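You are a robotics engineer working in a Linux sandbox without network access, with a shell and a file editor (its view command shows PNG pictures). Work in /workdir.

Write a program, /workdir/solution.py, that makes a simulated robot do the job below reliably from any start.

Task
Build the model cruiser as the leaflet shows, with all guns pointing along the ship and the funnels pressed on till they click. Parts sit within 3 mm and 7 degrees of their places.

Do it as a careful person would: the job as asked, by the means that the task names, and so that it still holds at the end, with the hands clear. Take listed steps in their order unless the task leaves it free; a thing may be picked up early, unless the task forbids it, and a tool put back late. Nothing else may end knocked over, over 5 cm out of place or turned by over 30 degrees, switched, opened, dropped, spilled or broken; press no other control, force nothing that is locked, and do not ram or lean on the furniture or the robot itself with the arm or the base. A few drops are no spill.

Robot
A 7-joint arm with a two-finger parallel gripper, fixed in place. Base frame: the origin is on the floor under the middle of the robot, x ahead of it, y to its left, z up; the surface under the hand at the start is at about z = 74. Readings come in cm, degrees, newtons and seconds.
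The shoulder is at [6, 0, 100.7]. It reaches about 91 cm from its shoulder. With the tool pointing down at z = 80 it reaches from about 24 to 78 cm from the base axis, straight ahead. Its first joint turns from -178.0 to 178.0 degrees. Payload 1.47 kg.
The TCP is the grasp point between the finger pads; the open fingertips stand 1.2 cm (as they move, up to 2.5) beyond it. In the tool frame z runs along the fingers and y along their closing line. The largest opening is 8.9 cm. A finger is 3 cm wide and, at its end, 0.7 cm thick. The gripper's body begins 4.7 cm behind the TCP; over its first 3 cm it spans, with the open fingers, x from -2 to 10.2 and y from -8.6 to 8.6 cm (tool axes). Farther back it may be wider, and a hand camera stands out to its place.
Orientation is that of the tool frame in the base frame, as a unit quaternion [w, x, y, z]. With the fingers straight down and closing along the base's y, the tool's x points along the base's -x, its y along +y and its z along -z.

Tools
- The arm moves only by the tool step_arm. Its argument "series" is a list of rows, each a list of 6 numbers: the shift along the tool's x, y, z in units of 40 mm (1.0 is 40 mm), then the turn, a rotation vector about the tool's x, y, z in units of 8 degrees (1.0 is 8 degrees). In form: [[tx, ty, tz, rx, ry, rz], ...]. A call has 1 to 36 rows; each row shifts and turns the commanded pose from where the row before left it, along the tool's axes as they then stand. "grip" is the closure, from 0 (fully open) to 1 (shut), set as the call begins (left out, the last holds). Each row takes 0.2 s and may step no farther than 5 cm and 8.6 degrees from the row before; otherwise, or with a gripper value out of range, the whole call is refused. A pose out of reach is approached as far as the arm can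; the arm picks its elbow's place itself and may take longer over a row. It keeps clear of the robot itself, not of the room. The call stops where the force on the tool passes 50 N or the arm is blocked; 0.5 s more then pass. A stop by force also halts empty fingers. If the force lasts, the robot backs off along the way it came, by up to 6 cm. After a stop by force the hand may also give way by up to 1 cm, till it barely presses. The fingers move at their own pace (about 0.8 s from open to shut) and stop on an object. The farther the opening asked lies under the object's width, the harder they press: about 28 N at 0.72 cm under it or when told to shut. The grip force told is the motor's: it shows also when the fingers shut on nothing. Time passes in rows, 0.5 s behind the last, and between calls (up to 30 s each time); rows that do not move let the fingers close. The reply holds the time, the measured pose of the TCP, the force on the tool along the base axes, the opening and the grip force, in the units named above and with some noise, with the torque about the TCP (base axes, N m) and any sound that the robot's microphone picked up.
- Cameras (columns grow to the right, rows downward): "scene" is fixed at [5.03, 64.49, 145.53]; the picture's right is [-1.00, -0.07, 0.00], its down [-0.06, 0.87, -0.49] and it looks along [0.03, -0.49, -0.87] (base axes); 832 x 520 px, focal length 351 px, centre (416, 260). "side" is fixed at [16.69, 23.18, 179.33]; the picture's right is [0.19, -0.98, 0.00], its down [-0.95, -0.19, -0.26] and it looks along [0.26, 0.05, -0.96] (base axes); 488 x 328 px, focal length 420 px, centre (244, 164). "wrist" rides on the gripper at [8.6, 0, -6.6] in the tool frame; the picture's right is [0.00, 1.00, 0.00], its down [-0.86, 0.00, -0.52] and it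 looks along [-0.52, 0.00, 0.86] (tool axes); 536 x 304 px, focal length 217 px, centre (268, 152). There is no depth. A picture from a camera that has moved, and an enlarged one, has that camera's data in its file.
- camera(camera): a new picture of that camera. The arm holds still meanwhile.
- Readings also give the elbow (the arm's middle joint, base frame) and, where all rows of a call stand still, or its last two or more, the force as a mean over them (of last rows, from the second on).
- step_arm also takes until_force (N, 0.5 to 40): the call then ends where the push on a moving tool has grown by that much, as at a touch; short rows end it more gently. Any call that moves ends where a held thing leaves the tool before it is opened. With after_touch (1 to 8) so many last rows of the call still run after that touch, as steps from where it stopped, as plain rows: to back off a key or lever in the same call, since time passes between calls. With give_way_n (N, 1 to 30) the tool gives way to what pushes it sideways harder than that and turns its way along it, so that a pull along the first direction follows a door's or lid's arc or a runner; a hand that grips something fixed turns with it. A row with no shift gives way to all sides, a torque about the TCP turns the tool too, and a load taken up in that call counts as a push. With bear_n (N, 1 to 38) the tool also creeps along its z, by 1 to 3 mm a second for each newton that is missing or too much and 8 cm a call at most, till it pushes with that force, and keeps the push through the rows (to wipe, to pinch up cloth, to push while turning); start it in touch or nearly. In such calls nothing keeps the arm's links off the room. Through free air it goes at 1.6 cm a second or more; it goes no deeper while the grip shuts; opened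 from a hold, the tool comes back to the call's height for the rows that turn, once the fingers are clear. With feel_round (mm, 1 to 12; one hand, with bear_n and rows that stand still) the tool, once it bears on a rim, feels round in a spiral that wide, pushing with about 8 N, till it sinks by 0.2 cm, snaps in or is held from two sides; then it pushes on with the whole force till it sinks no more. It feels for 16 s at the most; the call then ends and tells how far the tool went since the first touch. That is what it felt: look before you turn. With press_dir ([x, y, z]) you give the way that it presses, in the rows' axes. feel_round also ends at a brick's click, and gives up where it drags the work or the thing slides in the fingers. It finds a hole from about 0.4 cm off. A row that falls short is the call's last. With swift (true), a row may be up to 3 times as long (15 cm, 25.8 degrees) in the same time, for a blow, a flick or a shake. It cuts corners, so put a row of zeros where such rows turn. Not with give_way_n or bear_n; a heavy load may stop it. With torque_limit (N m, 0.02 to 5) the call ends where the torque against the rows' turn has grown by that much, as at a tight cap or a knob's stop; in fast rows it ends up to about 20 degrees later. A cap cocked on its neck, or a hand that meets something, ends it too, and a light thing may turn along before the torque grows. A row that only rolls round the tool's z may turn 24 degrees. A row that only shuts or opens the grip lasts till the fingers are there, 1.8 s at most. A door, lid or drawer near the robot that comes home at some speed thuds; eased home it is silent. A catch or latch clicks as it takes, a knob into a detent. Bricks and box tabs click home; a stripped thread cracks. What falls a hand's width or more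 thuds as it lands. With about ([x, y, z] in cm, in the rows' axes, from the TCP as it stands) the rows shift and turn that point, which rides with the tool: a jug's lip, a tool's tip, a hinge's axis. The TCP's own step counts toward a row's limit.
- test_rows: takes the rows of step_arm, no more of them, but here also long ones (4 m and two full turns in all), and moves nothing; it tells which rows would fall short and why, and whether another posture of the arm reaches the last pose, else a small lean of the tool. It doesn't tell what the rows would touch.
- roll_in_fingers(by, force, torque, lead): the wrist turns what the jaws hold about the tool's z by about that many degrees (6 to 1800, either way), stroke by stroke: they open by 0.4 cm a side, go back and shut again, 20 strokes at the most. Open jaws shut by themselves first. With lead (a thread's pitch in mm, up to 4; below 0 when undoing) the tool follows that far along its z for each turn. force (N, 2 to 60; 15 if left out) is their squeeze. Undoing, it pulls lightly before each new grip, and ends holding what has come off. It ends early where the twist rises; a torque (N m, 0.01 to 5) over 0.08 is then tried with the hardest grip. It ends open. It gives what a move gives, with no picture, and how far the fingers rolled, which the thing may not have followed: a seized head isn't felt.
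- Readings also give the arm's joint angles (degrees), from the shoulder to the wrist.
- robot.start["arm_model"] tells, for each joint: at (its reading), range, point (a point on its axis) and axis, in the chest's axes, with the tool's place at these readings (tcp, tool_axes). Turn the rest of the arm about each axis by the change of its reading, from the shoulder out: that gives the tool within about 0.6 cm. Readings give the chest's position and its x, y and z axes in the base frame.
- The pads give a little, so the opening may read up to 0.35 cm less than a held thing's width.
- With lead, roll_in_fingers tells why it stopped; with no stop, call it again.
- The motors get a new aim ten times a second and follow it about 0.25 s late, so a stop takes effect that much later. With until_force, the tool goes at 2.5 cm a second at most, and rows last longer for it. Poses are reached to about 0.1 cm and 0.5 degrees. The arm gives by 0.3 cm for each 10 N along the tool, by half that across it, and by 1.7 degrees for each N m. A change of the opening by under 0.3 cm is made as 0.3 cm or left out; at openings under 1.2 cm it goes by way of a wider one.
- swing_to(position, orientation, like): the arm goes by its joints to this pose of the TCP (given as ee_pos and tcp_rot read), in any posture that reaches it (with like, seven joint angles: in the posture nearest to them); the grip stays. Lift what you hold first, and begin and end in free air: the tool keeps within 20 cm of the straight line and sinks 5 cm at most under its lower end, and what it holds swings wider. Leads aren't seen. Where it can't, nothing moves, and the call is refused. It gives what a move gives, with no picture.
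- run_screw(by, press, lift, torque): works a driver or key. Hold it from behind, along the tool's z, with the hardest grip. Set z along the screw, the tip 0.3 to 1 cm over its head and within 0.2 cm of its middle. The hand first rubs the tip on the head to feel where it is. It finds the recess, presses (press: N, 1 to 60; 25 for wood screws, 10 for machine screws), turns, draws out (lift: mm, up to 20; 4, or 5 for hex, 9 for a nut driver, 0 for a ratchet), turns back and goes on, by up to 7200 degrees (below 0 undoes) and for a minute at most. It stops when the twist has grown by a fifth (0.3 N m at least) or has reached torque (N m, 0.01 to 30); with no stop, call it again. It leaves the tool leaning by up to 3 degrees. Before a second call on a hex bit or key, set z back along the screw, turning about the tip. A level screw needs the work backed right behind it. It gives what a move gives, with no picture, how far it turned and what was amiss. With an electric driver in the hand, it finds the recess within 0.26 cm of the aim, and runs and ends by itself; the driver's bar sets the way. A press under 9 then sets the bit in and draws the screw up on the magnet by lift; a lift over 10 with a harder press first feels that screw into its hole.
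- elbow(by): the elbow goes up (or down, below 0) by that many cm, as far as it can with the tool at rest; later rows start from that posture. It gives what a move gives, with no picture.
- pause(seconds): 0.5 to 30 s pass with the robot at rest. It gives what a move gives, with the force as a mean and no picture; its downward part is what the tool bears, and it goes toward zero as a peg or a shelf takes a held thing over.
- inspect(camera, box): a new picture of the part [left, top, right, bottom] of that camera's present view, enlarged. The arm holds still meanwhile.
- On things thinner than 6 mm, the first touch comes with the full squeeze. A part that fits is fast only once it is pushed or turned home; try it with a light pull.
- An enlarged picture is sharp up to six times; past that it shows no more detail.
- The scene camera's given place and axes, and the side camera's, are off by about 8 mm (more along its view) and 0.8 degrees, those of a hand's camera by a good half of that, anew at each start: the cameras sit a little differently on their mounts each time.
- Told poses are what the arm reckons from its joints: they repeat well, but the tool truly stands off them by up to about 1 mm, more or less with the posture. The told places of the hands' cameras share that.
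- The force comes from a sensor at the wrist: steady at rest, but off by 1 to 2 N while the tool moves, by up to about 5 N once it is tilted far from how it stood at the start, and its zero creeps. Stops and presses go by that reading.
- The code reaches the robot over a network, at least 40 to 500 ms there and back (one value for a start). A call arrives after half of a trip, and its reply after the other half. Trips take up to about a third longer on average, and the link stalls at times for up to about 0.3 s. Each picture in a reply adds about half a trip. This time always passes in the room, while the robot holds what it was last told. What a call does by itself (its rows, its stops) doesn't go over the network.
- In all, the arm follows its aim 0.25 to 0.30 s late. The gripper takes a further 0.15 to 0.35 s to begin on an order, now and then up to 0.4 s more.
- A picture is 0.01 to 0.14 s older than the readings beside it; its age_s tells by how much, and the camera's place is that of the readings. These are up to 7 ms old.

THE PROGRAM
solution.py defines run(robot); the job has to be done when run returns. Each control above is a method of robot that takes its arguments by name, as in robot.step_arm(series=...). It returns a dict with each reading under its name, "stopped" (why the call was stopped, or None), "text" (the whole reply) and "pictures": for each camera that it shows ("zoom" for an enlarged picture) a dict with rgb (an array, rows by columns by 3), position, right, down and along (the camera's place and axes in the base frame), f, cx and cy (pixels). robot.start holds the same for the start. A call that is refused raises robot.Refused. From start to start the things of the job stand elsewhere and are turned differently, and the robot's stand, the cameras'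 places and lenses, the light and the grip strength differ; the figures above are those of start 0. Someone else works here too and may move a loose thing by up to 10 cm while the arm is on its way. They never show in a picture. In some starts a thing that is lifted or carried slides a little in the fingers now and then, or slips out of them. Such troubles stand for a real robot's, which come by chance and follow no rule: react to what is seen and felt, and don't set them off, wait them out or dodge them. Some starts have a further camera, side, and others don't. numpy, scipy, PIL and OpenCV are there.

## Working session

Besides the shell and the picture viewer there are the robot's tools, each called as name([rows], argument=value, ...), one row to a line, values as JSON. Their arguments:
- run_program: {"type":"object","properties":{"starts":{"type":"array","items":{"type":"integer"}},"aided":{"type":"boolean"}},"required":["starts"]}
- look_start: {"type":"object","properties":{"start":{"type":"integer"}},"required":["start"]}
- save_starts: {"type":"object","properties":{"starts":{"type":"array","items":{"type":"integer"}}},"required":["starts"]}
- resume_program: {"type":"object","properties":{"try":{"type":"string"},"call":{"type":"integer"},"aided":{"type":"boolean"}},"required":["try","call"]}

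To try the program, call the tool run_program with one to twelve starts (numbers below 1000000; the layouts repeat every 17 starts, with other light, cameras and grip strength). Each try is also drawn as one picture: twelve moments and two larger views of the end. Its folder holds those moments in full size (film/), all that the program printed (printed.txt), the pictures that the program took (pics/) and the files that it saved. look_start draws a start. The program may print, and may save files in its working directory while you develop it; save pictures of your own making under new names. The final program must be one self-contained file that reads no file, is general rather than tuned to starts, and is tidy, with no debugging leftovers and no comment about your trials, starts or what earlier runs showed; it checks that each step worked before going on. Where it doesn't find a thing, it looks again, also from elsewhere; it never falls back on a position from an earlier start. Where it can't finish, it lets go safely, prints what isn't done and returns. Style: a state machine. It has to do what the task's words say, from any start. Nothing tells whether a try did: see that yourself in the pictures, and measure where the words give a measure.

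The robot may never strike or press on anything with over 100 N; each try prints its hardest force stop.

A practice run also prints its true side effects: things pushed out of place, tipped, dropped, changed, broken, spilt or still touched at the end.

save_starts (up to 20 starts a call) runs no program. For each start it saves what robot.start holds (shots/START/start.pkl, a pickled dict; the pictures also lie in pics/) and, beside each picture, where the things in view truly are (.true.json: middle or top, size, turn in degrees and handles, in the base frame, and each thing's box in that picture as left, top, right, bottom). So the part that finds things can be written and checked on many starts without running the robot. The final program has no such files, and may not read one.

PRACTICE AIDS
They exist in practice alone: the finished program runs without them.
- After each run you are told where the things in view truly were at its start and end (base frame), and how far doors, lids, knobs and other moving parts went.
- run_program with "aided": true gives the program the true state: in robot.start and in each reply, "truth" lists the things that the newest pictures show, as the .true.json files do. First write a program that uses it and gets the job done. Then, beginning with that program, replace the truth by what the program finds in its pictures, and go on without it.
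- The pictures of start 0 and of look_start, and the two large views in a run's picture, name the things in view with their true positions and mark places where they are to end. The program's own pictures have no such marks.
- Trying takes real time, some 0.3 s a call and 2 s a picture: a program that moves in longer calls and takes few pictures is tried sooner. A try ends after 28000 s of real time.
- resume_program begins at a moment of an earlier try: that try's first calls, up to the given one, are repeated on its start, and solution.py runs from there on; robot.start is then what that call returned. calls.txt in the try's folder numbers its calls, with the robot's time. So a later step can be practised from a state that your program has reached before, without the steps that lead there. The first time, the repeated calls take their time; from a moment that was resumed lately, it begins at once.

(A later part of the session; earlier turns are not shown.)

```bash
cd /workdir && sed -n 371,723p dev/job.py
```

```text
                    place = self.bench.fit(Thing(HULL, place), [self.wide_view], LEVEL, (1.2, 0.6, 0.4)).place
                    self.bench.things = [Thing(HULL, place)]
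                    return State.SURVEY
                point = place[:3, 3] - DECK * UP
        return State.FINISH

    def survey(self):
        bench, hull = self.bench, self.bench.hull
        obstacles, self.spots = find_surroundings(self.wide_view, hull)
        bench.things += obstacles
        views = self.overlook_all()
        self.arm.straighten()
        near = [self.overlook(apply(hull.place, (x, 0, 0)), 24, twist, 0, 28)
                for x, twist in ((-13, -110), (13, -110), (13, 110), (-13, 110))]
        of_hull = [view for view in [self.wide_view] + views + near
                   if view and view.shows(apply(hull.place, hull.shape.points)).mean() > 0.25]
        calibration = calibrate(hull, of_hull)
        if calibration is None:
            self.tries['survey'] += 1
            return State.FIND_HULL if self.tries['survey'] < 3 else State.FINISH
        hull.place, self.arm.mount = calibration
        for view in views + of_hull:
            view.remount(self.arm.mount)
        bench.white = np.median([colour for view in of_hull for paint, colour, area, upward in view.paints(hull)
                                 if paint == 'white' and upward > 0.9 and area > 200], axis=0)
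        find_things(bench, views, self.missing())
        return State.SEARCH if self.missing() else State.CHOOSE

    def choose(self):
        self.seat = seat = next((s for s in SEATS if not self.is_done(s) and s.name not in self.given_up
                                 and s.base in self.built()), None)
        if self.knocked or seat is None:
            return State.INSPECT if self.knocked or self.changed else State.FINISH
        self.plan, self.final = self.fetch_early(), False
        if not self.plan and self.tries[seat.name] < MOST_TRIES:
            self.tries[seat.name] += 1
            self.plan, self.final = self.plan_for(seat)
        if not self.plan and self.tries[seat.name] < MOST_TRIES and seat.name not in self.built():
            self.tries[seat.name] += MOST_TRIES // 3
            parts = self.loose(seat.kind)
            log('NO PLAN', seat.name, len(parts))  #DEV
            return self.look_for(parts[-1], tumbled=True) if parts else self.lose(self.lost_at)
        if not self.plan:
            log('GIVEN UP', seat.name)  #DEV
            self.given_up.add(seat.name)
            return State.CHOOSE
        log('PLAN', show(self.plan), self.final)  #DEV
        return State.APPROACH

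    def search(self):
        """Looks for what is missing or has moved: first round the place where it was lost, then everywhere."""
        turn_of_search = self.tries['search']
        self.tries['search'] += 1
        if self.lost_at is not None and turn_of_search < 2:
            sides = [(110, 30, 0), (-110, 30, 0), (0, 30, 10)] if turn_of_search else [(0, 34, 20)]
            point = np.r_[self.lost_at[:2], TABLE + DECK * self.over_ship(self.lost_at, 2)]
            views = list(filter(None, (self.overlook(point, distance, twist, lean, 44) for twist, distance, lean in sides)))
        else:
            views = self.overlook_all(twist=(60, -60, 0)[turn_of_search % 3])
        dump('search', self, views)  #DEV
        self.forget_moved(views)
        known, tumbled = len(self.bench.things), len(views) > 1
        find_things(self.bench, views, self.missing(), tumbled)
        log('SEARCHED', [k.name for k in self.missing()])  #DEV
        self.doubtful = [t for t in self.bench.things[known:] if tumbled and not (t.kind in (HOLDER, MAST) and as_supplied(t))]
        return self.search_on()

    def search_on(self):
        if self.doubtful:
            return State.STUDY
        return State.SEARCH if self.missing() and self.tries['search'] < 5 else State.CHOOSE

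    def study(self):
        """Looks closely, from up to three sides, at a part that a search has found: is it one, and which way up?"""
        thing, views = self.doubtful.pop(), []
        for twist in (0, 110, -110):
            size = thing.shape.radius
            if self.travel(self.bench.viewpoint(thing.middle, 19 + size, twist, 0, self.arm.opening, thing)):
                views.append(self.arm.look(thing.middle, 3 * size + 12))
        if views:
            self.bench = self.bench.without(thing)
            dump('study', self, views)  #DEV
            fit = which_way_up(self.bench, thing, views)
            log('STUDIED', thing.kind.name, fit.score, fit.match, fit.thing.middle, fit.place[2, :3])  #DEV
            self.bench.things += [fit.thing] if fit.score > CLEARLY and fit.match > 0.58 else []
        return self.search_on()

    def approach(self):
        arm, plan, thing = self.arm, self.plan, self.plan.thing
        stand = backed(plan.pick)
        if self.bench.in_view(thing, stand, plan.opening) < (0.3 if thing.kind in (DECKHOUSE, MAST) else 0.6):
            stand = self.bench.viewpoint(thing.middle, 22, polar(stand)[5], 0, plan.opening, thing)
        if plan.opening < arm.opening or self.bench.clearance(arm.pose, plan.opening) >= ROOM:
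            arm.set_fingers(plan.opening)
        if not self.travel(stand):
            return self.miss()
        arm.set_fingers(plan.opening)
        view = arm.look(thing.middle, 3.5 * (thing.shape.radius + 0.9))
        spread = ANYHOW if not as_supplied(thing) else IN_HOLDER if thing.kind is MAST else ON_TABLE
        fit, scene = self.bench.fit(thing, [view], spread, FINE), self.bench.without(thing)
        if is_there(fit) and fit.score < 0.7 and thing.kind.folds == 1:  # it may point another way than it seemed to
            turned = [Thing(thing.kind, fit.place @ flat(0, 0, 0, yaw)) for yaw in range(12, 360, 12)]
            fit = max([fit] + [scene.fit(t, [view], spread, FINE, Fit) for t in turned], key=lambda f: f.score)
        log('SEEN', fit.score, fit.match, fit.values); keep('pick', view, [Thing(thing.kind, fit.place)], self.bench.without(thing).things)  #DEV
        if not is_there(fit):
            if thing.seat:
                self.knocked = True
                return State.CHOOSE
            arm.straight(backed(arm.pose, 3))
            return self.look_for(thing)
        change, shift = fit.place @ inv(thing.place), Thing(thing.kind, fit.place).middle - thing.middle
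        thing.place = fit.place
        if np.linalg.norm(shift) > 0.6 or np.linalg.norm(six_of(change)[3:]) > 8:
            return State.CHOOSE
        self.plan = plan._replace(pick=change @ plan.pick)
        return State.GRASP

    def grasp(self):
        arm, plan = self.arm, self.plan
        if not arm.is_at(backed(plan.pick)) and not self.travel(backed(plan.pick)):
            return self.miss()
        arm.straight(backed(plan.pick, 2.6), step=1.0)
        arm.straight(plan.pick, step=0.25, until_force=TOUCH)
        off = (inv(arm.pose) @ plan.pick)[:3, 3]
        if np.linalg.norm(off) < 0.25:
            arm.set_fingers(0 if plan.rough else plan.width - SQUEEZE)
            off = (inv(arm.pose) @ plan.pick)[:3, 3]
            log('GRIP', arm.opening, plan.width, arm.squeeze, off)  #DEV
            if arm.opening > 0.5 if plan.rough else abs(arm.opening - plan.width) < 0.45:
                aim = inv(self.seat_place(self.seat)) @ plan.goal if self.final else plan.goal
                self.load = Load(plan.thing, arm.opening, shifted(plan.in_hand, off * (1, 0, 1)), aim, self.final, plan.rough)
                self.bench, self.changed, arm.clicked = self.bench.without(plan.thing), True, False
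                if plan.thing.seat:
                    return State.PRESS
                arm.shift(lift_of(plan.thing.kind) * UP, step=0.8)
                self.check_load()
                return State.CARRY
            arm.set_fingers(plan.opening)
        log('MISSED', off)  #DEV
        arm.straight(backed(arm.pose))
        return self.miss()

    def carry(self):
        """Brings the part over its goal, so high that it touches nothing however it may have slid on the way."""
        load, bench, shape = self.load, self.bench, self.load.kind.shape
        load.counts['looks'] = 0
        hover = stand_off = shifted(self.goal() @ inv(load.in_hand), (load.kind.lead + HOVER) * UP)
        for up in np.arange(0.8, 10, 0.8):
            higher = from_polar(drawn_in(polar(shifted(hover, up * UP)))[0])
            if bench.gap(shape, stand_off @ load.in_hand, SWING) == SWING or \
                    bench.clearance(higher, load.width, (shape, load.in_hand), 0.2) < 0.2:
                break
            stand_off = higher
        if self.travel(stand_off):
            return State.ALIGN
        self.look_at_load()
        self.rise()
        return State.RETHINK

    def rethink(self):
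        """Finds another way to the seat for the part as it now lies in the hand, or else a place on the mat."""
        load, bench = self.load, self.bench
        load.counts['rethinks'] += 1
        if load.final and load.counts['rethinks'] < 5:
            goals = in_all_turns(load.kind, [(10 * up, shifted(self.seat_place(self.seat), up * UP)) for up in (0, 0.1, 0.2)])
            goal = plan_release(bench, load.kind, load.in_hand, load.width, goals)
            if goal is not None:
                load.aim = inv(self.seat_place(self.seat)) @ goal
                return State.CARRY
        load.final = False
        load.counts['spots'] += 1
        places = free_frames(bench, self.held(), self.spots)[load.counts['spots'] // 2:]
        for rough, frames in itertools.product((load.rough, True), places):
            goals = [(cost + 4 * (1 - rest[2, 2]) + 8 * up, shifted(frame @ rest, up * UP))
                     for rest in ([as_it_lies(self.held())] if rough else rests(load.kind))
                     for up in (0, 0.3, 0.8, 1.5) for cost, frame in frames]
            aim = plan_release(bench, load.kind, load.in_hand, load.width, in_all_turns(load.kind, goals))
            if aim is not None:
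                load.aim, load.rough = aim, rough
                return State.CARRY
        return State.FINISH

    def align(self):
        """Looks at the part in the fingers and at its seat, and brings the one just over the other."""
        arm, load, before = self.arm, self.load, self.held()
        kind, lead = load.kind, load.kind.lead if load.final else 0.0
        if load.rough:
            load.target = load.aim[:3, 3]
            return State.LOWER
        load.counts['looks'] += 1
        views, fit = self.look_at_load()
        held, goal = self.held(), self.goal()
        if fit.match <= 0.45 and load.final:
            load.final = False
            return State.RETHINK
        if fit.slid:
            tool = goal @ inv(load.in_hand)
            if angle(held.place[:3, 2], before.place[:3, 2]) > 8 or \
                    tightness(self.bench, Thing(kind, goal), tool, load.width, load.width + LET_GO, lead + HOVER) == np.inf:
                return State.RETHINK
        load.target = goal[:3, 3]
        if load.final:
            base = self.locate_base(self.seat, views, self.bench.plus(held))
            if base is None:
                return State.FIND_AGAIN
            goal = base @ self.seat.offset @ load.aim
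            load.target = base[:3, 3] + self.seat.offset[:3, 3] if kind is TUB else goal[:3, 3]
            keep('align', views[0], [held, Thing(self.built()[self.seat.base].kind, base)], self.bench.without(self.built()[self.seat.base]).things)  #DEV

        entry = shifted(goal, lead * (goal[:3, 2] if kind is TUB else UP) + 0.5 * UP)
        error = np.linalg.norm((held.place[:3, 3] - entry[:3, 3])[:2])
        log('ERROR', error, six_of(inv(entry) @ held.place))  #DEV
        again = load.final and load.counts['looks'] < 6 and (load.counts['looks'] < 2 or error > 0.3)
        if again or not load.final or misplacement(HULL, held.place, entry)[1] > 0.7:
            tool = entry @ inv(load.in_hand)
            above = shifted(tool, np.clip(arm.pose[2, 3] - tool[2, 3], 0, HOVER - 0.5) * UP)
            arm.straight(above, tool, step=0.5, until_force=1.5 * TOUCH)
            self.check_load()
        if again:
            return State.ALIGN
        sight = unit((held.place - views[0].camera)[:3, 3] * (1, 1, 0))
        self.centre(entry[:3, 3] + RETRIES[load.counts['landings'] % len(RETRIES)] @ np.array([sight, np.cross(UP, sight)]))
        return State.LOWER

    def centre(self, point):
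        """Shifts the hand on the level till the foot of its load is over a point."""
        for _ in range(3):
            error = (point - self.held().place[:3, 3]) * (1, 1, 0)
            if np.abs(error).max() > 0.06:
                self.arm.shift(error)
        self.check_load()
        log('LEFT', (point - self.held().place[:3, 3])[:2])  #DEV

    def find_again(self):
        """Looks for the ship where it is not as expected."""
        self.tries['find again'] += 1
        twist = 40 * (self.tries['find again'] % 3 - 1)
        view = self.overlook(self.bench.hull.place[:3, 3] - DECK * UP, 46, twist, 20, None)
        score, place = find_hull(view) if view else (0, None)
        if score > 0.3:
            self.move_ship(place)
            fit = self.bench.fit_together(self.built().values(), [view], pose(place[:3, 3]), LEVEL, (1.2, 0.6, 0.4, 0.2))
            self.move_ship(fit.change @ place)
        log('FOUND AGAIN', score, six_of(self.bench.hull.place))  #DEV
        self.knocked = True
        if not self.load:
            return State.CHOOSE
        self.load.counts['rethinks'] += 2
        return State.RETHINK

    def lower(self):
        """Sets the part down, and tells from the height of the touch whether it has gone onto its seat."""
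        arm, load = self.arm, self.load
        kind, lead = load.kind, load.kind.lead
        if kind is TUB and load.final and arm.shift(-2 * UP, step=0.1, until_force=TOUCH):
            self.centre(load.target)
        arm.shift(-(self.height() + 0.3) * UP, step=0.1, until_force=TOUCH)
        self.check_load()
        height = self.height()
        log('DOWN', height, arm.force, bool(arm.stopped), sound(arm.text))  #DEV
        if not load.final:
            return State.RELEASE
        if height < (0.3 if kind is FUNNEL else min(0.4 * lead, 0.35)):
            return State.PRESS if kind is FUNNEL else State.RELEASE
        load.counts['landings'] += 1
        if lead < 1 and height < lead + 0.5:
            # The touch shows how far off the part was misjudged along the line of sight.
            ray = self.held().middle - (arm.pose @ CAMERA)[:3, 3]
            excess = height - np.clip(height, lead - 0.15, lead)
            load.gripped = load.in_hand = shifted(load.in_hand, -excess / ray[2] * ray @ arm.pose[:3, :3])
        arm.shift(max(lead + 0.5 - self.height() + GIVE * arm.force[2], 0.3) * UP, step=0.5)
        self.check_load()
        if load.counts['landings'] < len(RETRIES):
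            load.counts['looks'] = 1
            return State.ALIGN
        load.final = False
        return State.RETHINK

    def press(self):
        """Pushes a funnel home, harder each time, till it is heard to click."""
        arm = self.arm
        for push in PRESSES:
            if not arm.clicked:
                arm.shift(-1.3 * GIVE * push * UP, step=0.1, until_force=push - max(arm.force[2], 0))
                self.check_load()
                log('PRESS', self.held().place[2, 3] - self.seat_place(self.seat)[2, 3], arm.force, bool(arm.stopped), sound(arm.text))  #DEV
        if arm.clicked:
            self.clicked.add(self.seat.name)
        else:
            self.tries[self.seat.name] += 2
        return State.RELEASE

    def release(self):
        arm, load, thing = self.arm, self.load, self.load.thing
        if arm.force[2] > 3:
            arm.shift(GIVE * (arm.force[2] - 1.5) * UP, step=0.3)
        thing.place, self.load = self.held().place, None
        self.bench.things.append(thing)
        if thing.kind in (MAST, TUB):  # a mast has to come to rest upright before the fingers leave it
            arm.set_fingers(load.width + 0.3)
            arm.wait(1.0)
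        arm.set_fingers(load.width + LET_GO)
        arm.straight(backed(arm.pose, 1.5), backed(arm.pose), step=1.0)
        if load.final:
            thing.seat, thing.place = self.seat, self.seat_place(self.seat)
            return State.CHECK
        thing.place = shifted(load.aim, (TABLE - lowest(thing.shape, load.aim)) * UP)
        return self.look_for(thing) if load.rough else State.CHOOSE

    def check(self):
        """Makes sure that the part sits right, in doubt also from another side."""
        thing = self.built()[self.seat.name]
        fit = self.examine(thing, (None, 90, -90))
        if not fit.on_ship:
            return State.FIND_AGAIN
        if not fit.right:
            self.unseat(thing, fit)
        return self.lose(self.lost_at) if not fit.right and self.missing() else State.CHOOSE

    def inspect(self):
        """Looks the whole ship over, and closely at each part that seems not to sit right."""
        self.changed = self.knocked = False
        self.tries['inspections'] += 1
        if self.tries['inspections'] > 12:
            return State.CHOOSE
        right, missing = set(), len(self.missing())
        for x, twist in ((-14, -110), (0, -110), (14, -110), (14, 110), (0, 110), (-14, 110)):
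            point = apply(self.bench.hull.place, (x, 0, 3))
            due = [t for t in self.built().values() if t.seat and t not in right and
                   abs(apply(inv(self.bench.hull.place), t.middle)[0] - x) <= 7]
            view = self.overlook(point, 25, twist, 0, 34) if due else None
            if view: dump('inspect', self, [view])  #DEV
            right.update(t for t in due if view and self.bench.in_view(t, view.tool, view.opening) > 0.4
                         and self.judge(t, [view]).right)
        for seat in SEATS:
            thing = self.built().get(seat.name)
            fit = self.examine(thing, (0, 90, -90)) if thing and thing not in right and seat.name not in self.given_up else None
            if fit and not fit.right:
                self.unseat(thing, fit)
        return self.lose(self.lost_at) if len(self.missing()) > missing else State.CHOOSE

    def finish(self):
        if self.load:
            self.arm.shift((TABLE - lowest(self.load.kind.shape, self.held().place)) * UP, step=0.4, until_force=TOUCH)
            self.load.final, self.load.aim = False, self.held().place
            self.release()
        self.rise()
        return State.DONE


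def run(robot):
    robot = Counting(robot)  #DEV
    Builder(robot).run()
```

```bash
cd /workdir && grep -n "deckhouse" runs/032_start69/log.txt | head -8; awk '/STATE CHOOSE aft twin/{f=1} f' runs/032_start69/log.txt | cut -c1-220 | sed -n 1,110p
```

```text
29:   9.0   cand deckhouse 0.687 0.724 10.2 [42.08 51.79 75.38] [-0. -0.  1.]
31:   9.0   cand deckhouse 0.511 0.568 5.409 [43.69 50.63 75.35] [0.01 0.   1.  ]
32:   9.0   cand deckhouse 0.418 0.522 3.065 [40.06 53.26 75.38] [0.01 0.   1.  ]
33:   9.0   cand deckhouse 0.418 0.482 3.03 [38.44 54.43 75.4 ] [-0. -0.  1.]
515:  47.3 PLAN deckhouse cost 5.9 w 5.9/7.6 lean 15 15 str 49.8 61.6 tw -3 16 tilt 0.0 pad [-1.5 -3.3  4.4] at [42.08 51.79 75.38] True
516:  47.3 STATE APPROACH deckhouse 239
523:  47.5 STATE GRASP deckhouse 244
529:  47.5 STATE CARRY deckhouse 248
  47.2 STATE CHOOSE aft twin turret 239
  47.3 PLAN deckhouse cost 5.9 w 5.9/7.6 lean 15 15 str 49.8 61.6 tw -3 16 tilt 0.0 pad [-1.5 -3.3  4.4] at [42.08 51.79 75.38] True
  47.3 STATE APPROACH deckhouse 239
  47.3    . [56.69 51.14 89.39] w 7.64 0.0 F [-0.6  0.1  0.3] j [ 60.  57. -22.  48.   4.  72.  68.]  
  47.3    . [44.15 49.08 83.41] w 7.64 0.1 F [-0.4  0.3  0.1] j [ 53.  29.  -1. 106.   3.  31.  -4.]  
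  47.3    . [44.16 49.07 83.41] w 7.64 0.1 F [-0.5  0.2  0.1] j [ 53.  29.  -1. 106.   3.  31.  -4.]  
  47.3    . [44.16 49.06 83.41] w 7.64 0.0 F [-0.5  0.3  0.1] j [ 53.  29.  -1. 106.   3.  31.  -4.]  
  47.5 SEEN 0.741 0.782 [-0.01  0.01 -0.09  0.12 -0.18 -0.12  0.02]
  47.5    kept 35
  47.5 STATE GRASP deckhouse 244
  47.5    . [44.46 49.66 81.03] w 7.64 0.1 F [-0.6  0.2  0. ] j [ 53.  32.  -1. 105.   2.  28.  -4.]  
  47.5    . [44.94 50.   78.39] w 7.64 0.1 F [-0.7  0.3  0. ] j [ 54.  36.  -2. 104.   4.  25.  -5.]  
  47.5    . [45.05 50.15 79.05] w 5.44 16.7 F [-0.7 -0.2  6.8] j [ 54.  36.  -2. 103.   4.  26.  -5.]  
  47.5 GRIP 5.44 5.88 16.7 [-0.26 -0.13  0.48]
  47.5    . [44.92 49.96 80.  ] w 5.08 0.0 F [-0.7  0.1 -0.1] j [ 54.  34.  -2. 104.   4.  27.  -5.] stopped in row 3: the held thing left the tool; the commanded pose is now the measured one 
  47.5 STATE CARRY deckhouse 248
  47.6    . [48.99 61.41 90.8 ] w 5.08 0.1 F [-0.5  0.   0.1] j [59. 52. -5. 54.  1. 60. 13.]  
  47.6 STATE ALIGN deckhouse 249
  47.6    . [48.99 61.41 90.8 ] w 5.08 0.0 F [-0.5  0.   0. ] j [59. 52. -5. 54.  1. 60. 13.]  
  47.6    dump 27
  60.5 HELD deckhouse 0.248 [-0.02 -0.02  0.06  0.08 -0.18 -0.28 -0.07]
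  60.5 STATE RETHINK deckhouse 252
  60.9 STATE CARRY deckhouse 252
  61.0    . [33.41 48.41 84.58] w 5.08 0.1 F [-0.1 -0.3  0.3] j [  36.   37.   29.   88.  -10.   71. -145.]  
  61.0 STATE ALIGN deckhouse 253
  61.0    . [33.42 48.4  84.59] w 5.08 0.0 F [-0.2 -0.3  0.7] j [  36.   37.   29.   88.  -10.   71. -145.]  
  61.0    dump 28
  72.0 HELD deckhouse 0.122 [-0.02 -0.01  0.07 -0.27  1.76 -1.9  -0.01]
  72.0 ERROR 0.023 [-0.01  0.02  4.93 -0.12  0.04  0.15]
  72.0    . [33.52 48.41 79.66] w 5.08 0.0 F [0.  0.  0.5] j [  37.   41.   26.   90.  -11.   66. -145.]  
  72.0    . [33.42 48.36 79.58] w 5.08 0.1 F [-0.3  0.2  0.7] j [  37.   41.   26.   90.  -11.   65. -145.]  
  72.0    . [33.43 48.43 79.59] w 5.08 0.0 F [-0.4  0.1  0.6] j [  37.   41.   26.   90.  -11.   65. -145.]  
  72.0 LEFT [-0.   -0.01]
  72.0 STATE LOWER deckhouse 259
  72.0    . [33.4  48.46 78.92] w 5.08 0.0 F [-0.3  0.2  0.6] j [  37.   42.   26.   90.  -11.   65. -145.]  
  72.0 DOWN -0.236 [-0.3  0.2  0.6] False 
  72.0 STATE RELEASE deckhouse 260
  72.0    . [33.39 48.45 78.92] w 6.28 0.0 F [-0.2  0.1  0.5] j [  37.   42.   26.   90.  -11.   65. -145.]  
  72.0    . [34.5  49.17 83.79] w 6.28 0.0 F [-0.3 -0.1  0.6] j [  37.   40.   27.   85.  -10.   72. -145.]  
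  72.0 STATE CHOOSE deckhouse 262
  72.0 PLAN deckhouse cost 6.0 w 5.9/7.6 lean 15 15 str 54.1 61.6 tw -156 16 tilt 0.0 pad [-1.5 -3.3  4.4] at [35.44 45.83 75.39] True
  72.0 STATE APPROACH deckhouse 262
  72.1    . [34.51 49.16 83.76] w 7.56 0.0 F [-0.3  0.   0.6] j [  37.   40.   27.   85.  -10.   72. -145.]  
  72.1    . [34.64 49.13 83.44] w 7.56 0.0 F [-0.3  0.   0.7] j [  37.   41.   27.   84.  -10.   72. -145.]  
  72.1    . [34.64 49.12 83.45] w 7.56 0.0 F [-0.3  0.   0.7] j [  37.   41.   27.   84.  -10.   72. -145.]  
  72.1    . [34.64 49.12 83.45] w 7.56 0.0 F [-0.3  0.1  0.7] j [  37.   41.   27.   84.  -10.   72. -145.]  
  72.2 SEEN 0.047 0.115 [ 0.06  0.31 -0.01 -0.02 -0.02 -1.61  0.  ]
  72.2    kept 36
  72.2    . [35.36 49.5  86.32] w 7.56 0.0 F [-0.1  0.   0.3] j [  37.   40.   28.   80.  -10.   76. -146.]  
  72.2    . [ 35.41  49.57 106.01] w 7.56 0.1 F [-0.3  0.2  0.2] j [  40.   22.   26.   75.  -10.   85. -114.]  
  72.2    . [ 35.44  49.58 106.  ] w 7.56 0.0 F [-0.5  0.2  0.3] j [  57.   21.    3.   75.   -1.   85. -120.]  
  72.2 STATE SEARCH deckhouse 270
  72.3    . [32.28 42.97 98.8 ] w 7.56 0.1 F [-0.6  0.2  0.2] j [ 57.  -7.   4. 128.  -9.  41.  24.]  
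  72.3    . [32.27 42.97 98.82] w 7.56 0.0 F [-0.5  0.2  0.3] j [ 57.  -7.   4. 128.  -9.  41.  24.]  
  72.3    dump 29
  73.0   cand deckhouse 0.816 0.863 5.818 [42.4  52.05 75.35] [ 0. -0.  1.]
  73.0    found
  73.0   cand deckhouse 0.646 0.685 3.759 [44.04 50.89 75.35] [-0.  0.  1.]
  73.0   cand deckhouse 0.518 0.589 2.565 [40.37 53.48 75.34] [-0.  0.  1.]
  73.0   cand deckhouse 0.427 0.519 1.534 [38.71 54.64 75.35] [-0. -0.  1.]
  73.0 SEARCHED []
  73.0 STATE CHOOSE deckhouse 273
  73.5 PLAN deckhouse cost 5.9 w 5.9/7.6 lean 15 15 str 50.2 61.6 tw -4 16 tilt 0.0 pad [-1.5 -3.3  4.4] at [42.4  52.05 75.35] True
  73.5 STATE APPROACH deckhouse 273
  73.5    . [32.27 42.97 98.82] w 7.56 0.0 F [-0.5  0.2  0.3] j [ 57.  -7.   4. 128.  -9.  41.  24.]  
  73.5    . [44.54 49.32 83.43] w 7.56 0.0 F [-0.2  0.3  0.1] j [ 53.  29.  -2. 105.   2.  31.  -4.]  
  73.5    . [44.48 49.35 83.39] w 7.56 0.0 F [-0.4  0.4  0.2] j [ 53.  29.  -2. 105.   2.  31.  -4.]  
  73.5    . [44.48 49.35 83.39] w 7.56 0.2 F [-0.5  0.4  0.2] j [ 53.  29.  -2. 105.   2.  31.  -4.]  
  73.6 SEEN 0.768 0.803 [-0.03 -0.01 -0.05  0.34  0.06 -0.02  0.02]
  73.7    kept 37
  73.7 STATE GRASP deckhouse 278
  73.7    . [44.87 49.89 81.05] w 7.56 0.1 F [-0.3  0.2  0.1] j [ 53.  33.  -1. 104.   2.  28.  -5.]  
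  73.7    . [45.16 50.36 78.41] w 7.56 0.0 F [-0.3  0.4  0.1] j [ 54.  37.  -2. 102.   4.  26.  -6.]  
  73.7    . [45.2  50.52 79.  ] w 5.48 14.8 F [-1.6 -0.2  6.8] j [ 54.  36.  -2. 102.   4.  26.  -6.]  
  73.7 GRIP 5.48 5.88 14.8 [-0.23  0.07  0.43]
  73.7    . [45.11 50.34 80.17] w 4.72 0.1 F [-0.5  0.1  0. ] j [ 54.  35.  -2. 103.   4.  28.  -6.] stopped in row 3: the held thing left the tool; the commanded pose is now the measured one 
  73.7 DROPPED deckhouse GRASP [42.23 51.91 76.47] 
  73.7 STATE SEARCH deckhouse 282
  73.7    . [39.83 53.68 95.06] w 5.12 0.1 F [-0.3  0.2  0.5] j [ 48.  35.  14.  72.  -9.  74. -83.]  
  73.7    . [39.85 53.68 95.09] w 5.12 0.0 F [-0.3  0.1  0.4] j [ 48.  35.  14.  72.  -9.  74. -82.]  
  73.8    . [43.44 49.21 95.09] w 5.12 0.1 F [-0.6  0.3  0.3] j [ 69.  32. -22.  78.  12.  72. 110.]  
  73.8    . [43.44 49.2  95.08] w 5.12 0.1 F [-0.5  0.3  0.6] j [ 69.  32. -22.  78.  12.  72. 111.]  
  73.8    . [41.68 51.38 95.27] w 5.12 0.1 F [-0.2  0.4  0.3] j [62. 24. -7. 91.  1. 56. 15.]  
  73.8    . [41.69 51.37 95.26] w 5.12 0.0 F [-0.3  0.3  0.1] j [62. 24. -7. 91.  1. 56. 15.]  
  73.8    dump 30
  84.7   cand deckhouse 0.74 0.769 9.451 [42.6  52.36 75.37] [ 0.   -0.03  1.  ]
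  84.7    found
  84.7   cand deckhouse 0.487 0.564 3.963 [40.57 53.75 75.44] [-0.02  0.08  1.  ]
  84.7   cand deckhouse 0.461 0.595 3.543 [44.14 51.22 75.46] [0.04 0.09 1.  ]
  84.7   cand deckhouse 0.465 0.544 3.408 [38.89 54.92 75.51] [-0.02 -0.08  1.  ]
  84.7   cand deckhouse 0.431 0.504 2.713 [46.24 49.76 75.46] [-0.01 -0.07  1.  ]
  84.7   cand deckhouse 0.391 0.542 1.831 [47.91 48.68 75.31] [0.02 0.   1.  ]
  84.7   cand deckhouse 0.349 0.476 1.055 [45.28 50.46 75.73] [ 0.   -0.08  1.  ]
  84.7   cand deckhouse 0.311 0.488 0.217 [36.86 56.35 75.48] [0.   0.09 1.  ]
  84.7   cand deckhouse 0.085 0.369 -1.097 [58.68 62.06 82.47] [ 0.05 -0.12 -0.99]
  84.7   cand deckhouse 0.001 0.154 -1.228 [58.59 62.16 82.85] [0.06 1.   0.04]
  84.7 SEARCHED []
  84.7 STATE STUDY deckhouse 291
  84.8    . [44.37 54.95 96.77] w 5.12 0.0 F [-0.3  0.1  0.1] j [57. 46. -3. 51.  2. 84. -1.]  
  84.8    . [44.34 54.94 96.72] w 5.12 0.1 F [-0.1  0.1  0.3] j [57. 46. -3. 51.  2. 84. -1.]  
  84.8    . [39.74 53.38 96.73] w 5.12 0.0 F [-0.3  0.3  0.4] j [ 49.  34.  14.  71.  -8.  76. -98.]  
  84.8    . [39.75 53.4  96.73] w 5.12 0.0 F [-0.4  0.1  0.5] j [ 49.  34.  14.  71.  -8.  76. -98.]  
  84.9    . [44.52 50.03 96.72] w 5.12 0.0 F [-0.2  0.4  0.3] j [ 66.  34. -20.  71.  12.  76.  96.]  
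  84.9    . [44.52 50.03 96.71] w 5.12 0.1 F [-0.3  0.3  0.3] j [ 66.  34. -20.  71.  12.  76.  96.]  
  84.9    dump 31
  86.4 STUDIED deckhouse 0.743 0.792 [42.6  52.39 75.34] [-0.    0.02  1.  ]
  86.4 STATE CHOOSE deckhouse 300
  86.9 PLAN deckhouse cost 6.0 w 5.9/7.6 lean 16 15 str 50.1 61.6 tw -5 16 tilt 0.0 pad [-1.5 -3.3  4.4] at [42.6  52.39 75.34] True
  86.9 STATE APPROACH deckhouse 300
  86.9    . [44.52 50.03 96.71] w 7.6 0.0 F [-0.3  0.4  0.4] j [ 66.  34. -20.  71.  12.  76.  96.]  
```

```bash
cd /workdir && cat dev/models.py
```

```text
# ---------------------------------------------------------------- the kit
# A part's frame has its origin in the middle of its foot, z up and x toward the stern.

TABLE = 74.0
DECK = 7.0  # above the table

# Where the pads may close: the closing line's heading, its middle (x, y), the width there,
# the range of z that they may touch, and how much worse it is than the plainest grip.
# A rough grip is given in a frame of its own, and touches the part skew cm to either side of its line.
Grip = collections.namedtuple('Grip', 'heading middle width span cost skew frame', defaults=(0.0, np.eye(4)))

# The paints as logarithms against white: least and most lightness, red over green, blue over green.
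# They hold for a top; a wall looks darker and warmer by WALL_SHADE. Of black, only the lightness counts.
PAINTS = {'white': (-0.7, 0.3, 0.03, -0.05), 'cream': (-0.8, 0.2, 0.11, -0.13), 'grey': (-1.3, -0.25, 0.07, 0.02),
          'wood': (-1.25, -0.2, 0.28, -0.37), 'yellow': (-1.35, -0.1, 0.36, -0.84), 'red': (-1.8, -0.5, 0.62, -0.38),
          'black': (-4.0, -1.2, 0.0, 0.0)}
WALL_SHADE = np.array([-0.9, -0.5, 0.07, -0.1])


class Kind:
    """A sort of thing.

    folds: in how many turns about z it looks the same; lead: the height of what it goes onto;
    sides: the headings of the sides on which it can lie.
    """

    def __init__(self, name, shape, grips=(), folds=1, lead=0.0, sides=(0,)):
        self.name, self.shape, self.grips, self.folds, self.lead, self.sides = name, shape, grips, folds, lead, sides


def oval(a, b):
    points = circle(1.0, 16).round(9)
    return np.sign(points) * np.abs(points) ** 0.8 * (a, b)


def stud(a, b, low, high, chamfer, place=None):
    return Solid([(rectangle(a, b), 0), (rectangle(a, b), low), (rectangle(a - chamfer, b - chamfer), high)],
                 place, 'grey')


def peg(x, y, z=0.0):
    return lathe([(0.24, 0), (0.24, 0.4), (0.125, 0.6)], pose((x, y, z)), 'grey', 12)


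def hole(outline):
    return mark(outline, 0, facing=-1, paint='black')


def all_round(width, span):
    return [Grip(a, (0, 0), width, span, 0.0) for a in range(0, 180, 15)]


def turret(name, a, b, height, guns, gun_height, mantlet, muzzle, slants):
    body, mouth = oval(a, b), gun_height + muzzle * math.sin(2 * DEG)
    solids = [prism(body, 0, height, paint='grey')]
    for y in guns:
        gun = pose((0, y, gun_height), turn((0, 1, 0), -88))
        solids += [lathe([(0.3, a - 0.1), (0.24, mantlet)], gun, n=12),
                   lathe([(0.18, mantlet), (0.125, muzzle)], gun, n=12),
                   lathe([(0.21, 0), (0.21, 0.16)], pose((0.2, y, height)), 'grey', 12)]
    grips = [Grip(90, (0, 0), 2 * b, (0, height), 0.0),
             Grip(0, ((a - muzzle) / 2, 0), a + muzzle, (mouth - 0.22, mouth + 0.22), 6.0, 0.2)]
    for slant, cost in slants:
        width = np.ptp(body @ (math.sin(slant * DEG), math.cos(slant * DEG)))
        grips += [Grip(90 + side * slant, (0, 0), width, (0, height), cost) for side in (-1, 1)]
    return Kind(name, Shape(solids, [hole(circle(0.28, 12))]), grips, 1, 0.6, (0, 90, 270))


def lifeboat():
    quarter = [(2.66, 0), (2.13, 0.4), (1.46, 0.625), (0.71, 0.758)]
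    rim = mirrored(quarter + [(0, 0.795)] + [(-x, y) for x, y in quarter[::-1]])
    solids = [prism(rim * (0.98, 0.985), 0, 1.08, paint='red'),
              Solid([(rim * (0.99, 1), 1.08), (rim, 1.19), (rim * (0.76, 0.06), 1.5)], paint='cream')]
    grips = [Grip(90, (0, 0), 1.6, (0, 1.2), 0.0), Grip(0, (0, 0), 5.3, (0, 1.2), 3.0)]
    return Kind('lifeboat', Shape(solids, [hole(rectangle(0.95, 0.25))]), grips, 2, 0.4, (90,))


def deckhouse():
    def outline(inset):
        end = [(11.17 - inset, 0.55 - 0.3 * inset), (10.79 - 0.7 * inset, 1.25 - 0.65 * inset),
               (10.19 - 0.45 * inset, 1.94 - inset)]
        return mirrored(end + [(-x, y) for x, y in end[::-1]])

    solids = [prism(outline(0), 0, 2.19, paint='white', top='wood'), stud(0.7, 0.8, 0.35, 0.5, 0.1, pose((-8.6, 0, 2.19))),
              prism(rectangle(0.76, 0.9), 0, 0.56, pose((9.65, 0, 2.19)))]
    solids += [lathe([(0.69, 0), (0.69, 0.44), (0.58, 0.6)], pose((x, 0, 2.19)), 'grey') for x in FUNNEL_SEATS]
    grips = [Grip(90, (x, 0), 3.88, (0, 2.19), abs(x)) for x in (0, -4.7, 4.7)]
    grips += [Grip(0, (x + 2.25, 0), 5.88, (2.35, 2.9), 4.0) for x in FUNNEL_SEATS[:2]]  # across two funnel stubs
    marks = [mark(outline(0.138), 2.19)] + [hole(circle(0.28, 12) + (x, 0)) for x in (-7, 8.5)]
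    return Kind('deckhouse', Shape(solids, marks, 0.2), grips, 1, 0.6, (90, 270))


def bridge():
    def outline(inset):
        return mirrored([(1.6 - inset, 2.6 - inset), (-0.4 + 0.42 * inset, 2.6 - inset),
                         (-1.9 + inset, 1.0 - 0.42 * inset)])

    solids = [prism(outline(0), 0, 1.59, paint='white', top='wood'), stud(0.4, 0.7, 0.35, 0.5, 0.1, pose((0, 0, 1.59)))]
    grips = [Grip(0, (-0.15, 0), 3.5, (0, 1.59), 0.0), Grip(90, (0.4, 0), 5.2, (0, 1.59), 0.3)]
    marks = [mark(outline(0.138), 1.59), mark(rectangle(0.73, 0.83), 0, facing=-1)]
    return Kind('bridge', Shape(solids, marks), grips, 1, 0.5, (0, 90, 137, 180, 223, 270))


def wheelhouse():
    solids = [prism(rectangle(1.0, 1.3), 0, 1.6, paint='red'),
              prism(rectangle(1.08, 1.38), 1.6, 1.7, paint='white')]
    grips = [Grip(0, (0, 0), 2.14, (0, 1.7), 0.0), Grip(90, (0, 0), 2.74, (0, 1.7), 0.2)]
    return Kind('wheelhouse', Shape(solids, [hole(rectangle(0.43, 0.73))]), grips, 2, 0.5, (0, 90))


def funnel():
    solids = [lathe([(1.2, 0), (1.2, 4.4)], paint='yellow', n=32),
              lathe([(1.24, 4.4), (1.24, 5.4)], paint='black', n=32)]
    marks = [mark(circle(0.73), 0, facing=-1), mark(circle(1.04), 5.4)]
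    return Kind('funnel', Shape(solids, marks), all_round(2.4, (1.8, 4.0)), 24, 0.6)


def mast():
    solids = [lathe([(0.24, 0), (0.345, 0.2), (0.345, 8.2)], paint='yellow', n=16),
              lathe([(0.19, 8.2), (0.19, 11.6), (0.07, 12.2)], paint='black', n=16)]
    return Kind('mast', Shape(solids), all_round(0.69, (5.8, 8.2)), 24, 1.6)


def lookout_tub():
    solids = [lathe([(0.77, 0), (1.1, 0.22), (1.1, 1.23)], paint='white')]
    marks = [mark(circle(0.235, 12), 1.0, paint='black'), hole(circle(0.235, 12))]
    return Kind('lookout tub', Shape(solids, marks), all_round(2.15, (0.22, 1.23)), 24, 4.0)


def hull():
    half = [(25.1, 0), (24.9, 0.55), (24.5, 1.02), (24, 1.43), (23, 2.02), (22, 2.47), (21, 2.82), (20, 3.13),
            (18, 3.58), (16, 3.91), (14, 4.15), (12, 4.33), (8, 4.53), (4, 4.61), (0, 4.62), (-4, 4.6),
            (-8, 4.47), (-10, 4.33), (-12, 4.14), (-14, 3.85), (-16, 3.47), (-18, 2.98), (-20, 2.36),
            (-21, 1.99), (-22, 1.58), (-23, 1.13), (-24, 0.62), (-25.1, 0)]
    solids = [prism(mirrored(half), -DECK, 0, paint='wood', seen=False), box((-20.5, -5.2, -DECK), (21, 5.2, 1 - DECK)),
              peg(-7, 0), peg(8.5, 0)]
    marks = [mark(mirrored(half), 0)]
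    for side in (-1, 1):
        solids += [peg(-8, 3.3 * side), peg(8, 3.3 * side), peg(17.6 * side, 0, 0.4),
                   stud(0.9, 0.21, 0.28, 0.4, 0.1, pose((0, 3.4 * side, 0))),
                   lathe([(1.6, 0), (1.6, 0.4)], pose((17.6 * side, 0, 0)), 'white', 32),
                   lathe([(0.7, 0), (0.7, 1.6)], pose((13.1 * side, 0, 0)), 'yellow')]
        marks.append(mark(circle(0.365), 1.6, pose((13.1 * side, 0, 0))))
    return Kind('hull', Shape(solids, marks, 0.25))


def holder():
    solids = [prism(rectangle(2.1, 4.35), 0, 0.3), prism(rectangle(1.8, 4.0), 0.3, 2.5, paint='wood')]
    return Kind('mast holder', Shape(solids, spacing=0.2), folds=2)


FUNNEL_SEATS = (-3.5, 1.0, 5.5)
FUNNEL_LYING = 1.125  # the height of its axis
MAST_HOLES = (pose((0, -2.4, 0.4)), pose((0, 2.4, 0.4)))
SMALL_TURRET = turret('small turret', 1.1, 0.95, 1.45, [0], 0.85, 1.5, 3.2, [(28, 1.5)])
TWIN_TURRET = turret('twin turret', 1.9, 1.5, 1.67, [-0.55, 0.55], 0.96, 2.3, 5.19, [(26, 2.5)])
LIFEBOAT, DECKHOUSE, BRIDGE, WHEELHOUSE = lifeboat(), deckhouse(), bridge(), wheelhouse()
FUNNEL, MAST, TUB, HULL, HOLDER = funnel(), mast(), lookout_tub(), hull(), holder()
KINDS = (DECKHOUSE, HOLDER, SMALL_TURRET, LIFEBOAT, TWIN_TURRET, BRIDGE, WHEELHOUSE, FUNNEL, MAST, TUB)

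# The leaflet's steps: each seat is a kind of part, the seat or hull that it stands on, and where.
Seat = collections.namedtuple('Seat', 'name kind base offset')
SEATS = [
    Seat('fore small turret, port', SMALL_TURRET, 'hull', flat(-8, -3.3, 0)),
    Seat('fore small turret, starboard', SMALL_TURRET, 'hull', flat(-8, 3.3, 0)),
    Seat('aft small turret, port', SMALL_TURRET, 'hull', flat(8, -3.3, 0, 180)),
    Seat('aft small turret, starboard', SMALL_TURRET, 'hull', flat(8, 3.3, 0, 180)),
    Seat('port lifeboat', LIFEBOAT, 'hull', flat(0, -3.4, 0)),
    Seat('starboard lifeboat', LIFEBOAT, 'hull', flat(0, 3.4, 0)),
    Seat('fore twin turret', TWIN_TURRET, 'hull', flat(-17.6, 0, 0.4)),
    Seat('aft twin turret', TWIN_TURRET, 'hull', flat(17.6, 0, 0.4, 180)),
    Seat('deckhouse', DECKHOUSE, 'hull', flat(0, 0, 0)),
    Seat('bridge', BRIDGE, 'deckhouse', flat(-8.6, 0, 2.19)),
    Seat('wheelhouse', WHEELHOUSE, 'bridge', flat(0, 0, 1.59)),
    Seat('fore funnel', FUNNEL, 'deckhouse', flat(FUNNEL_SEATS[0], 0, 2.19)),
    Seat('middle funnel', FUNNEL, 'deckhouse', flat(FUNNEL_SEATS[1], 0, 2.19)),
    Seat('aft funnel', FUNNEL, 'deckhouse', flat(FUNNEL_SEATS[2], 0, 2.19)),
    Seat('fore mast', MAST, 'hull', flat(-13.1, 0, 0)),
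    Seat('aft mast', MAST, 'hull', flat(13.1, 0, 0)),
    Seat('fore lookout tub', TUB, 'fore mast', flat(0, 0, 8.2)),
    Seat('aft lookout tub', TUB, 'aft mast', flat(0, 0, 8.2)),
]
```

```bash
cd /workdir && diff /tmp/dev_ctx8_start/models.py dev/models.py; for d in runs/02[1-9]* runs/03*; do [ -f $d/log.txt ] && awk -v d=$(basename $d) '/PLAN deckhouse/{p=$0; n++} /GRIP/{if(p!=""){sub(/^ *[0-9.]+ PLAN deckhouse /,"",p); sub(/ at .*/,"",p); g=$0; sub(/^ *[0-9.]+ /,"",g); if(n<=2) print d, p, "|", g; p=""}}' $d/log.txt; done
```

```text
13c13
< # They hold for a top; a wall looks darker and warmer by WALL_SHADE. Of a hole, only the lightness counts.
---
> # They hold for a top; a wall looks darker and warmer by WALL_SHADE. Of black, only the lightness counts.
16c16
<           'black': (-4.0, -1.15, 0.08, -0.06), 'hole': (-4.0, -1.2, 0.0, 0.0)}
---
>           'black': (-4.0, -1.2, 0.0, 0.0)}
46c46
<     return mark(outline, 0, facing=-1, paint='hole')
---
>     return mark(outline, 0, facing=-1, paint='black')
54c54
<     body = oval(a, b)
---
>     body, mouth = oval(a, b), gun_height + muzzle * math.sin(2 * DEG)
62c62
<              Grip(0, ((a - muzzle) / 2, 0), a + muzzle, (gun_height - 0.3, height), 5.0)]
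---
>              Grip(0, ((a - muzzle) / 2, 0), a + muzzle, (mouth - 0.22, mouth + 0.22), 6.0, 0.2)]
88c88
<     grips += [Grip(0, (x + 2.25, 0), 5.88, (2.25, 2.7), 4.0) for x in FUNNEL_SEATS[:2]]  # across two funnel stubs
---
>     grips += [Grip(0, (x + 2.25, 0), 5.88, (2.35, 2.9), 4.0) for x in FUNNEL_SEATS[:2]]  # across two funnel stubs
126c126
<     marks = [mark(circle(0.235, 12), 1.0, paint='hole'), hole(circle(0.235, 12))]
---
>     marks = [mark(circle(0.235, 12), 1.0, paint='black'), hole(circle(0.235, 12))]
159c159
< KINDS = (SMALL_TURRET, LIFEBOAT, TWIN_TURRET, DECKHOUSE, BRIDGE, WHEELHOUSE, FUNNEL, MAST, TUB, HOLDER)
---
> KINDS = (DECKHOUSE, HOLDER, SMALL_TURRET, LIFEBOAT, TWIN_TURRET, BRIDGE, WHEELHOUSE, FUNNEL, MAST, TUB)
021_start1 cost 6.2 w 5.9/7.6 lean 15 15 str 50.2 62.0 tw -3 15 tilt 0.0 pad [-1.8 -3.3  4.3] | GRIP 5.88 5.88 21.1 [-0.07 -0.    0.08]
021_start26 cost 4.0 w 5.9/7.6 lean 0 0 str 44.8 55.4 tw 12 8 tilt 0.0 pad [-0.   1.3  4.3] | GRIP 5.89 5.88 20.2 [-0.04  0.04  0.07]
025_start1 cost 6.3 w 5.9/7.6 lean 15 15 str 50.0 62.0 tw -3 16 tilt 0.0 pad [-1.8 -3.3  4.3] | GRIP 5.88 5.88 21.4 [-0.04  0.02  0.08]
025_start27 cost 4.1 w 5.9/7.6 lean 0 0 str 45.1 60.1 tw 3 6 tilt 0.0 pad [-0.   1.3  4.3] | GRIP 5.88 5.88 20.2 [-0.02  0.05  0.1 ]
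025_start28 cost 4.0 w 5.9/7.6 lean 0 0 str 46.8 60.3 tw 16 7 tilt 0.0 pad [-0.   1.3  4.3] | GRIP 5.89 5.88 27.5 [0.06 0.02 0.05]
025_start30 cost 4.0 w 5.9/7.6 lean 0 0 str 44.9 55.3 tw 17 8 tilt 0.0 pad [-0.   1.3  4.3] | GRIP 5.89 5.88 20.4 [-0.01  0.01  0.17]
025_start31 cost 4.0 w 5.9/7.6 lean 0 0 str 46.8 59.8 tw 15 3 tilt 0.0 pad [-0.   1.3  4.3] | GRIP 5.88 5.88 27.3 [0.01 0.02 0.16]
025_start32 cost 4.1 w 5.9/7.6 lean 0 0 str 38.9 53.4 tw -3 -2 tilt 0.0 pad [ 0.  -3.3  4.3] | GRIP 5.88 5.88 20.4 [-0.06 -0.05  0.07]
025_start33 cost 4.0 w 5.9/7.6 lean 0 0 str 48.4 59.8 tw 4 4 tilt 0.0 pad [ 0.  -3.3  4.3] | GRIP 5.88 5.88 20.9 [ 0.03 -0.03  0.15]
027_start45 cost 4.0 w 5.9/7.6 lean 0 0 str 46.8 60.2 tw 16 7 tilt 0.0 pad [-0.   1.3  4.3] | GRIP 5.89 5.88 21.6 [0.03 0.02 0.05]
027_start46 cost 8.2 w 5.9/7.6 lean 0 0 str 44.0 40.0 tw 1 88 tilt 0.0 pad [0.  3.3 4.3] | GRIP 5.89 5.88 22.3 [-0.02 -0.03  0.08]
027_start46 cost 4.1 w 5.9/7.6 lean 0 0 str 40.0 55.7 tw -92 -10 tilt 0.0 pad [ 0.  -3.3  4.3] | GRIP 5.89 5.88 22.2 [-0.02 -0.02  0.05]
027_start48 cost 4.0 w 5.9/7.6 lean 0 0 str 47.0 59.8 tw 16 3 tilt 0.0 pad [-0.   1.3  4.3] | GRIP 5.88 5.88 27.1 [0.01 0.01 0.09]
027_start50 cost 4.0 w 5.9/7.6 lean 0 0 str 48.2 59.8 tw 4 4 tilt 0.0 pad [ 0.  -3.3  4.3] | GRIP 5.88 5.88 22.0 [-0.06  0.05  0.14]
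028_start42 cost 4.4 w 5.9/7.6 lean 0 0 str 32.6 43.2 tw -6 -0 tilt 0.0 pad [ 0.  -3.3  4.3] | GRIP 5.88 5.88 24.6 [-0.08 -0.04  0.12]
028_start42 cost 4.2 w 5.9/7.6 lean 4 0 str 34.9 43.2 tw -6 -0 tilt 0.0 pad [ 0.  -3.3  4.3] | GRIP 5.88 5.88 24.5 [-0.   -0.01  0.11]
028_start43 cost 4.2 w 5.9/7.6 lean 0 0 str 44.0 38.9 tw 7 -81 tilt 0.0 pad [ 0.  -3.3  4.3] | GRIP 5.88 5.88 25.8 [0.03 0.01 0.03]
028_start43 cost 1.4 w 3.9/4.8 lean 8 8 str 38.0 38.0 tw 8 8 tilt 0.0 pad [1.3 0.  2.8] | GRIP 3.89 3.88 25.8 [-0.02  0.01 -0.07]
028_start44 cost 16.5 w 7.9/8.9 lean 2 2 str 45.0 44.5 tw -96 34 tilt 0.4 pad [-0.4  0.   2. ] | GRIP 3.84 7.865 27.1 [-0.   -0.1   0.52]
028_start44 cost 19.7 w 7.7/8.9 lean 10 10 str 47.1 44.9 tw 21 -56 tilt 0.1 pad [ 1.  -0.   3.2] | GRIP 3.88 7.69 27.7 [ 0.07  0.1  -0.02]
028_start47 cost 5.3 w 5.9/7.6 lean 0 0 str 45.0 46.6 tw -163 -34 tilt 0.0 pad [-0.  -1.3  4.3] | GRIP 5.19 5.2 24.6 [0.04 0.05 0.03]
030_start59 cost 4.3 w 5.9/7.6 lean 0 0 str 32.7 43.2 tw -6 0 tilt 0.0 pad [ 0.  -3.3  4.5] | GRIP 5.89 5.88 22.3 [-0.02  0.05  0.01]
030_start60 cost 4.0 w 5.9/7.6 lean 0 0 str 44.7 55.4 tw 11 8 tilt 0.0 pad [-0.   1.3  4.5] | GRIP 5.88 5.88 22.3 [0.08 0.03 0.05]
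030_start61 cost 4.1 w 5.9/7.6 lean 1 0 str 45.0 60.1 tw 2 6 tilt 0.0 pad [-0.   1.3  4.5] | GRIP 5.88 5.88 28.0 [0.05 0.04 0.03]
030_start64 cost 4.0 w 5.9/7.6 lean 0 0 str 45.0 55.4 tw 17 8 tilt 0.0 pad [-0.   1.3  4.5] | GRIP 5.88 5.88 22.4 [ 0.03 -0.    0.09]
030_start64 cost 9.6 w 5.9/7.6 lean 12 37 str 61.4 53.7 tw 4 -165 tilt 0.0 pad [-2.8 -3.3  4. ] | GRIP 5.88 5.88 22.0 [ 0.03 -0.03  0.08]
031_start62 cost 4.0 w 5.9/7.6 lean 0 0 str 46.9 60.3 tw 16 7 tilt 0.0 pad [-0.   1.3  4.5] | GRIP 5.89 5.88 25.7 [-0.12 -0.    0.09]
031_start62 cost 4.0 w 5.9/7.6 lean 1 0 str 57.1 60.3 tw 12 7 tilt 0.0 pad [-0.   1.3  4.5] | GRIP 5.89 5.88 25.2 [-0.01 -0.   -0.  ]
031_start63 cost 6.2 w 5.9/7.6 lean 0 0 str 44.0 41.7 tw -4 -10 tilt 0.0 pad [-0.  -1.3  4.5] | GRIP 5.88 5.88 22.1 [-0.06  0.01  0.07]
031_start63 cost 5.1 w 3.9/5.6 lean 0 0 str 42.4 54.6 tw -104 87 tilt 0.0 pad [ 4.7 -0.   2.8] | GRIP 3.84 3.88 21.9 [0.07 0.12 0.  ]
031_start65 cost 4.1 w 5.9/7.6 lean 0 0 str 44.4 59.8 tw 7 3 tilt 0.0 pad [-0.   1.3  4.5] | GRIP 5.87 5.88 16.7 [ 0.01 -0.03  0.06]
031_start66 cost 1.9 w 3.9/5.6 lean 0 0 str 38.6 40.6 tw -90 -56 tilt 0.0 pad [0.  0.  2.8] | GRIP 3.88 3.88 21.3 [0.04 0.03 0.02]
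031_start66 cost 4.1 w 5.9/7.6 lean 0 0 str 41.4 53.5 tw 36 2 tilt 0.0 pad [-0.   1.3  4.5] | GRIP 5.87 5.88 19.7 [ 0.    0.02 -0.07]
032_start68 cost 4.1 w 5.9/7.6 lean 0 0 str 40.2 55.3 tw -15 1 tilt 0.0 pad [ 0.  -3.3  4.5] | GRIP 5.88 5.88 20.3 [-0.09 -0.01 -0.04]
032_start69 cost 5.9 w 5.9/7.6 lean 15 15 str 49.8 61.6 tw -3 16 tilt 0.0 pad [-1.5 -3.3  4.4] | GRIP 5.44 5.88 16.7 [-0.26 -0.13  0.48]
032_start70 cost 4.2 w 5.9/7.6 lean 0 0 str 50.6 61.4 tw -9 -1 tilt 0.0 pad [-0.   1.3  4.5] | GRIP 5.88 5.88 27.2 [-0.01  0.01 -0.03]
032_start71 cost 4.0 w 5.9/7.6 lean 0 0 str 49.3 59.7 tw 3 3 tilt 0.0 pad [-0.   1.3  4.5] | GRIP 5.88 5.88 27.1 [-0.08 -0.06  0.03]
032_start72 cost 4.0 w 5.9/7.6 lean 0 0 str 45.8 60.1 tw 19 9 tilt 0.0 pad [-0.   1.3  4.5] | GRIP 5.88 5.88 27.7 [-0.01 -0.05 -0.01]
032_start73 cost 4.0 w 5.9/7.6 lean 0 0 str 44.7 59.7 tw -7 -1 tilt 0.0 pad [ 0.  -3.3  4.5] | GRIP 5.89 5.88 22.6 [-0.1   0.04  0.08]
032_start74 cost 4.5 w 5.9/7.6 lean 7 7 str 48.3 59.7 tw 16 7 tilt 0.0 pad [-0.3  1.2  4.5] | GRIP 4.69 5.88 0.3 [-0.33  0.16  0.67]
032_start74 cost 6.0 w 5.9/7.6 lean 8 7 str 48.1 59.7 tw 16 7 tilt 0.0 pad [-0.3  1.2  4.5] | GRIP 5.88 5.88 27.3 [-0.01  0.05  0.12]
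032_start75 cost 4.0 w 5.9/7.6 lean 0 0 str 48.4 59.8 tw -4 3 tilt 0.0 pad [-0.   1.3  4.5] | GRIP 5.87 5.88 27.0 [-0.06 -0.02 -0.01]
```

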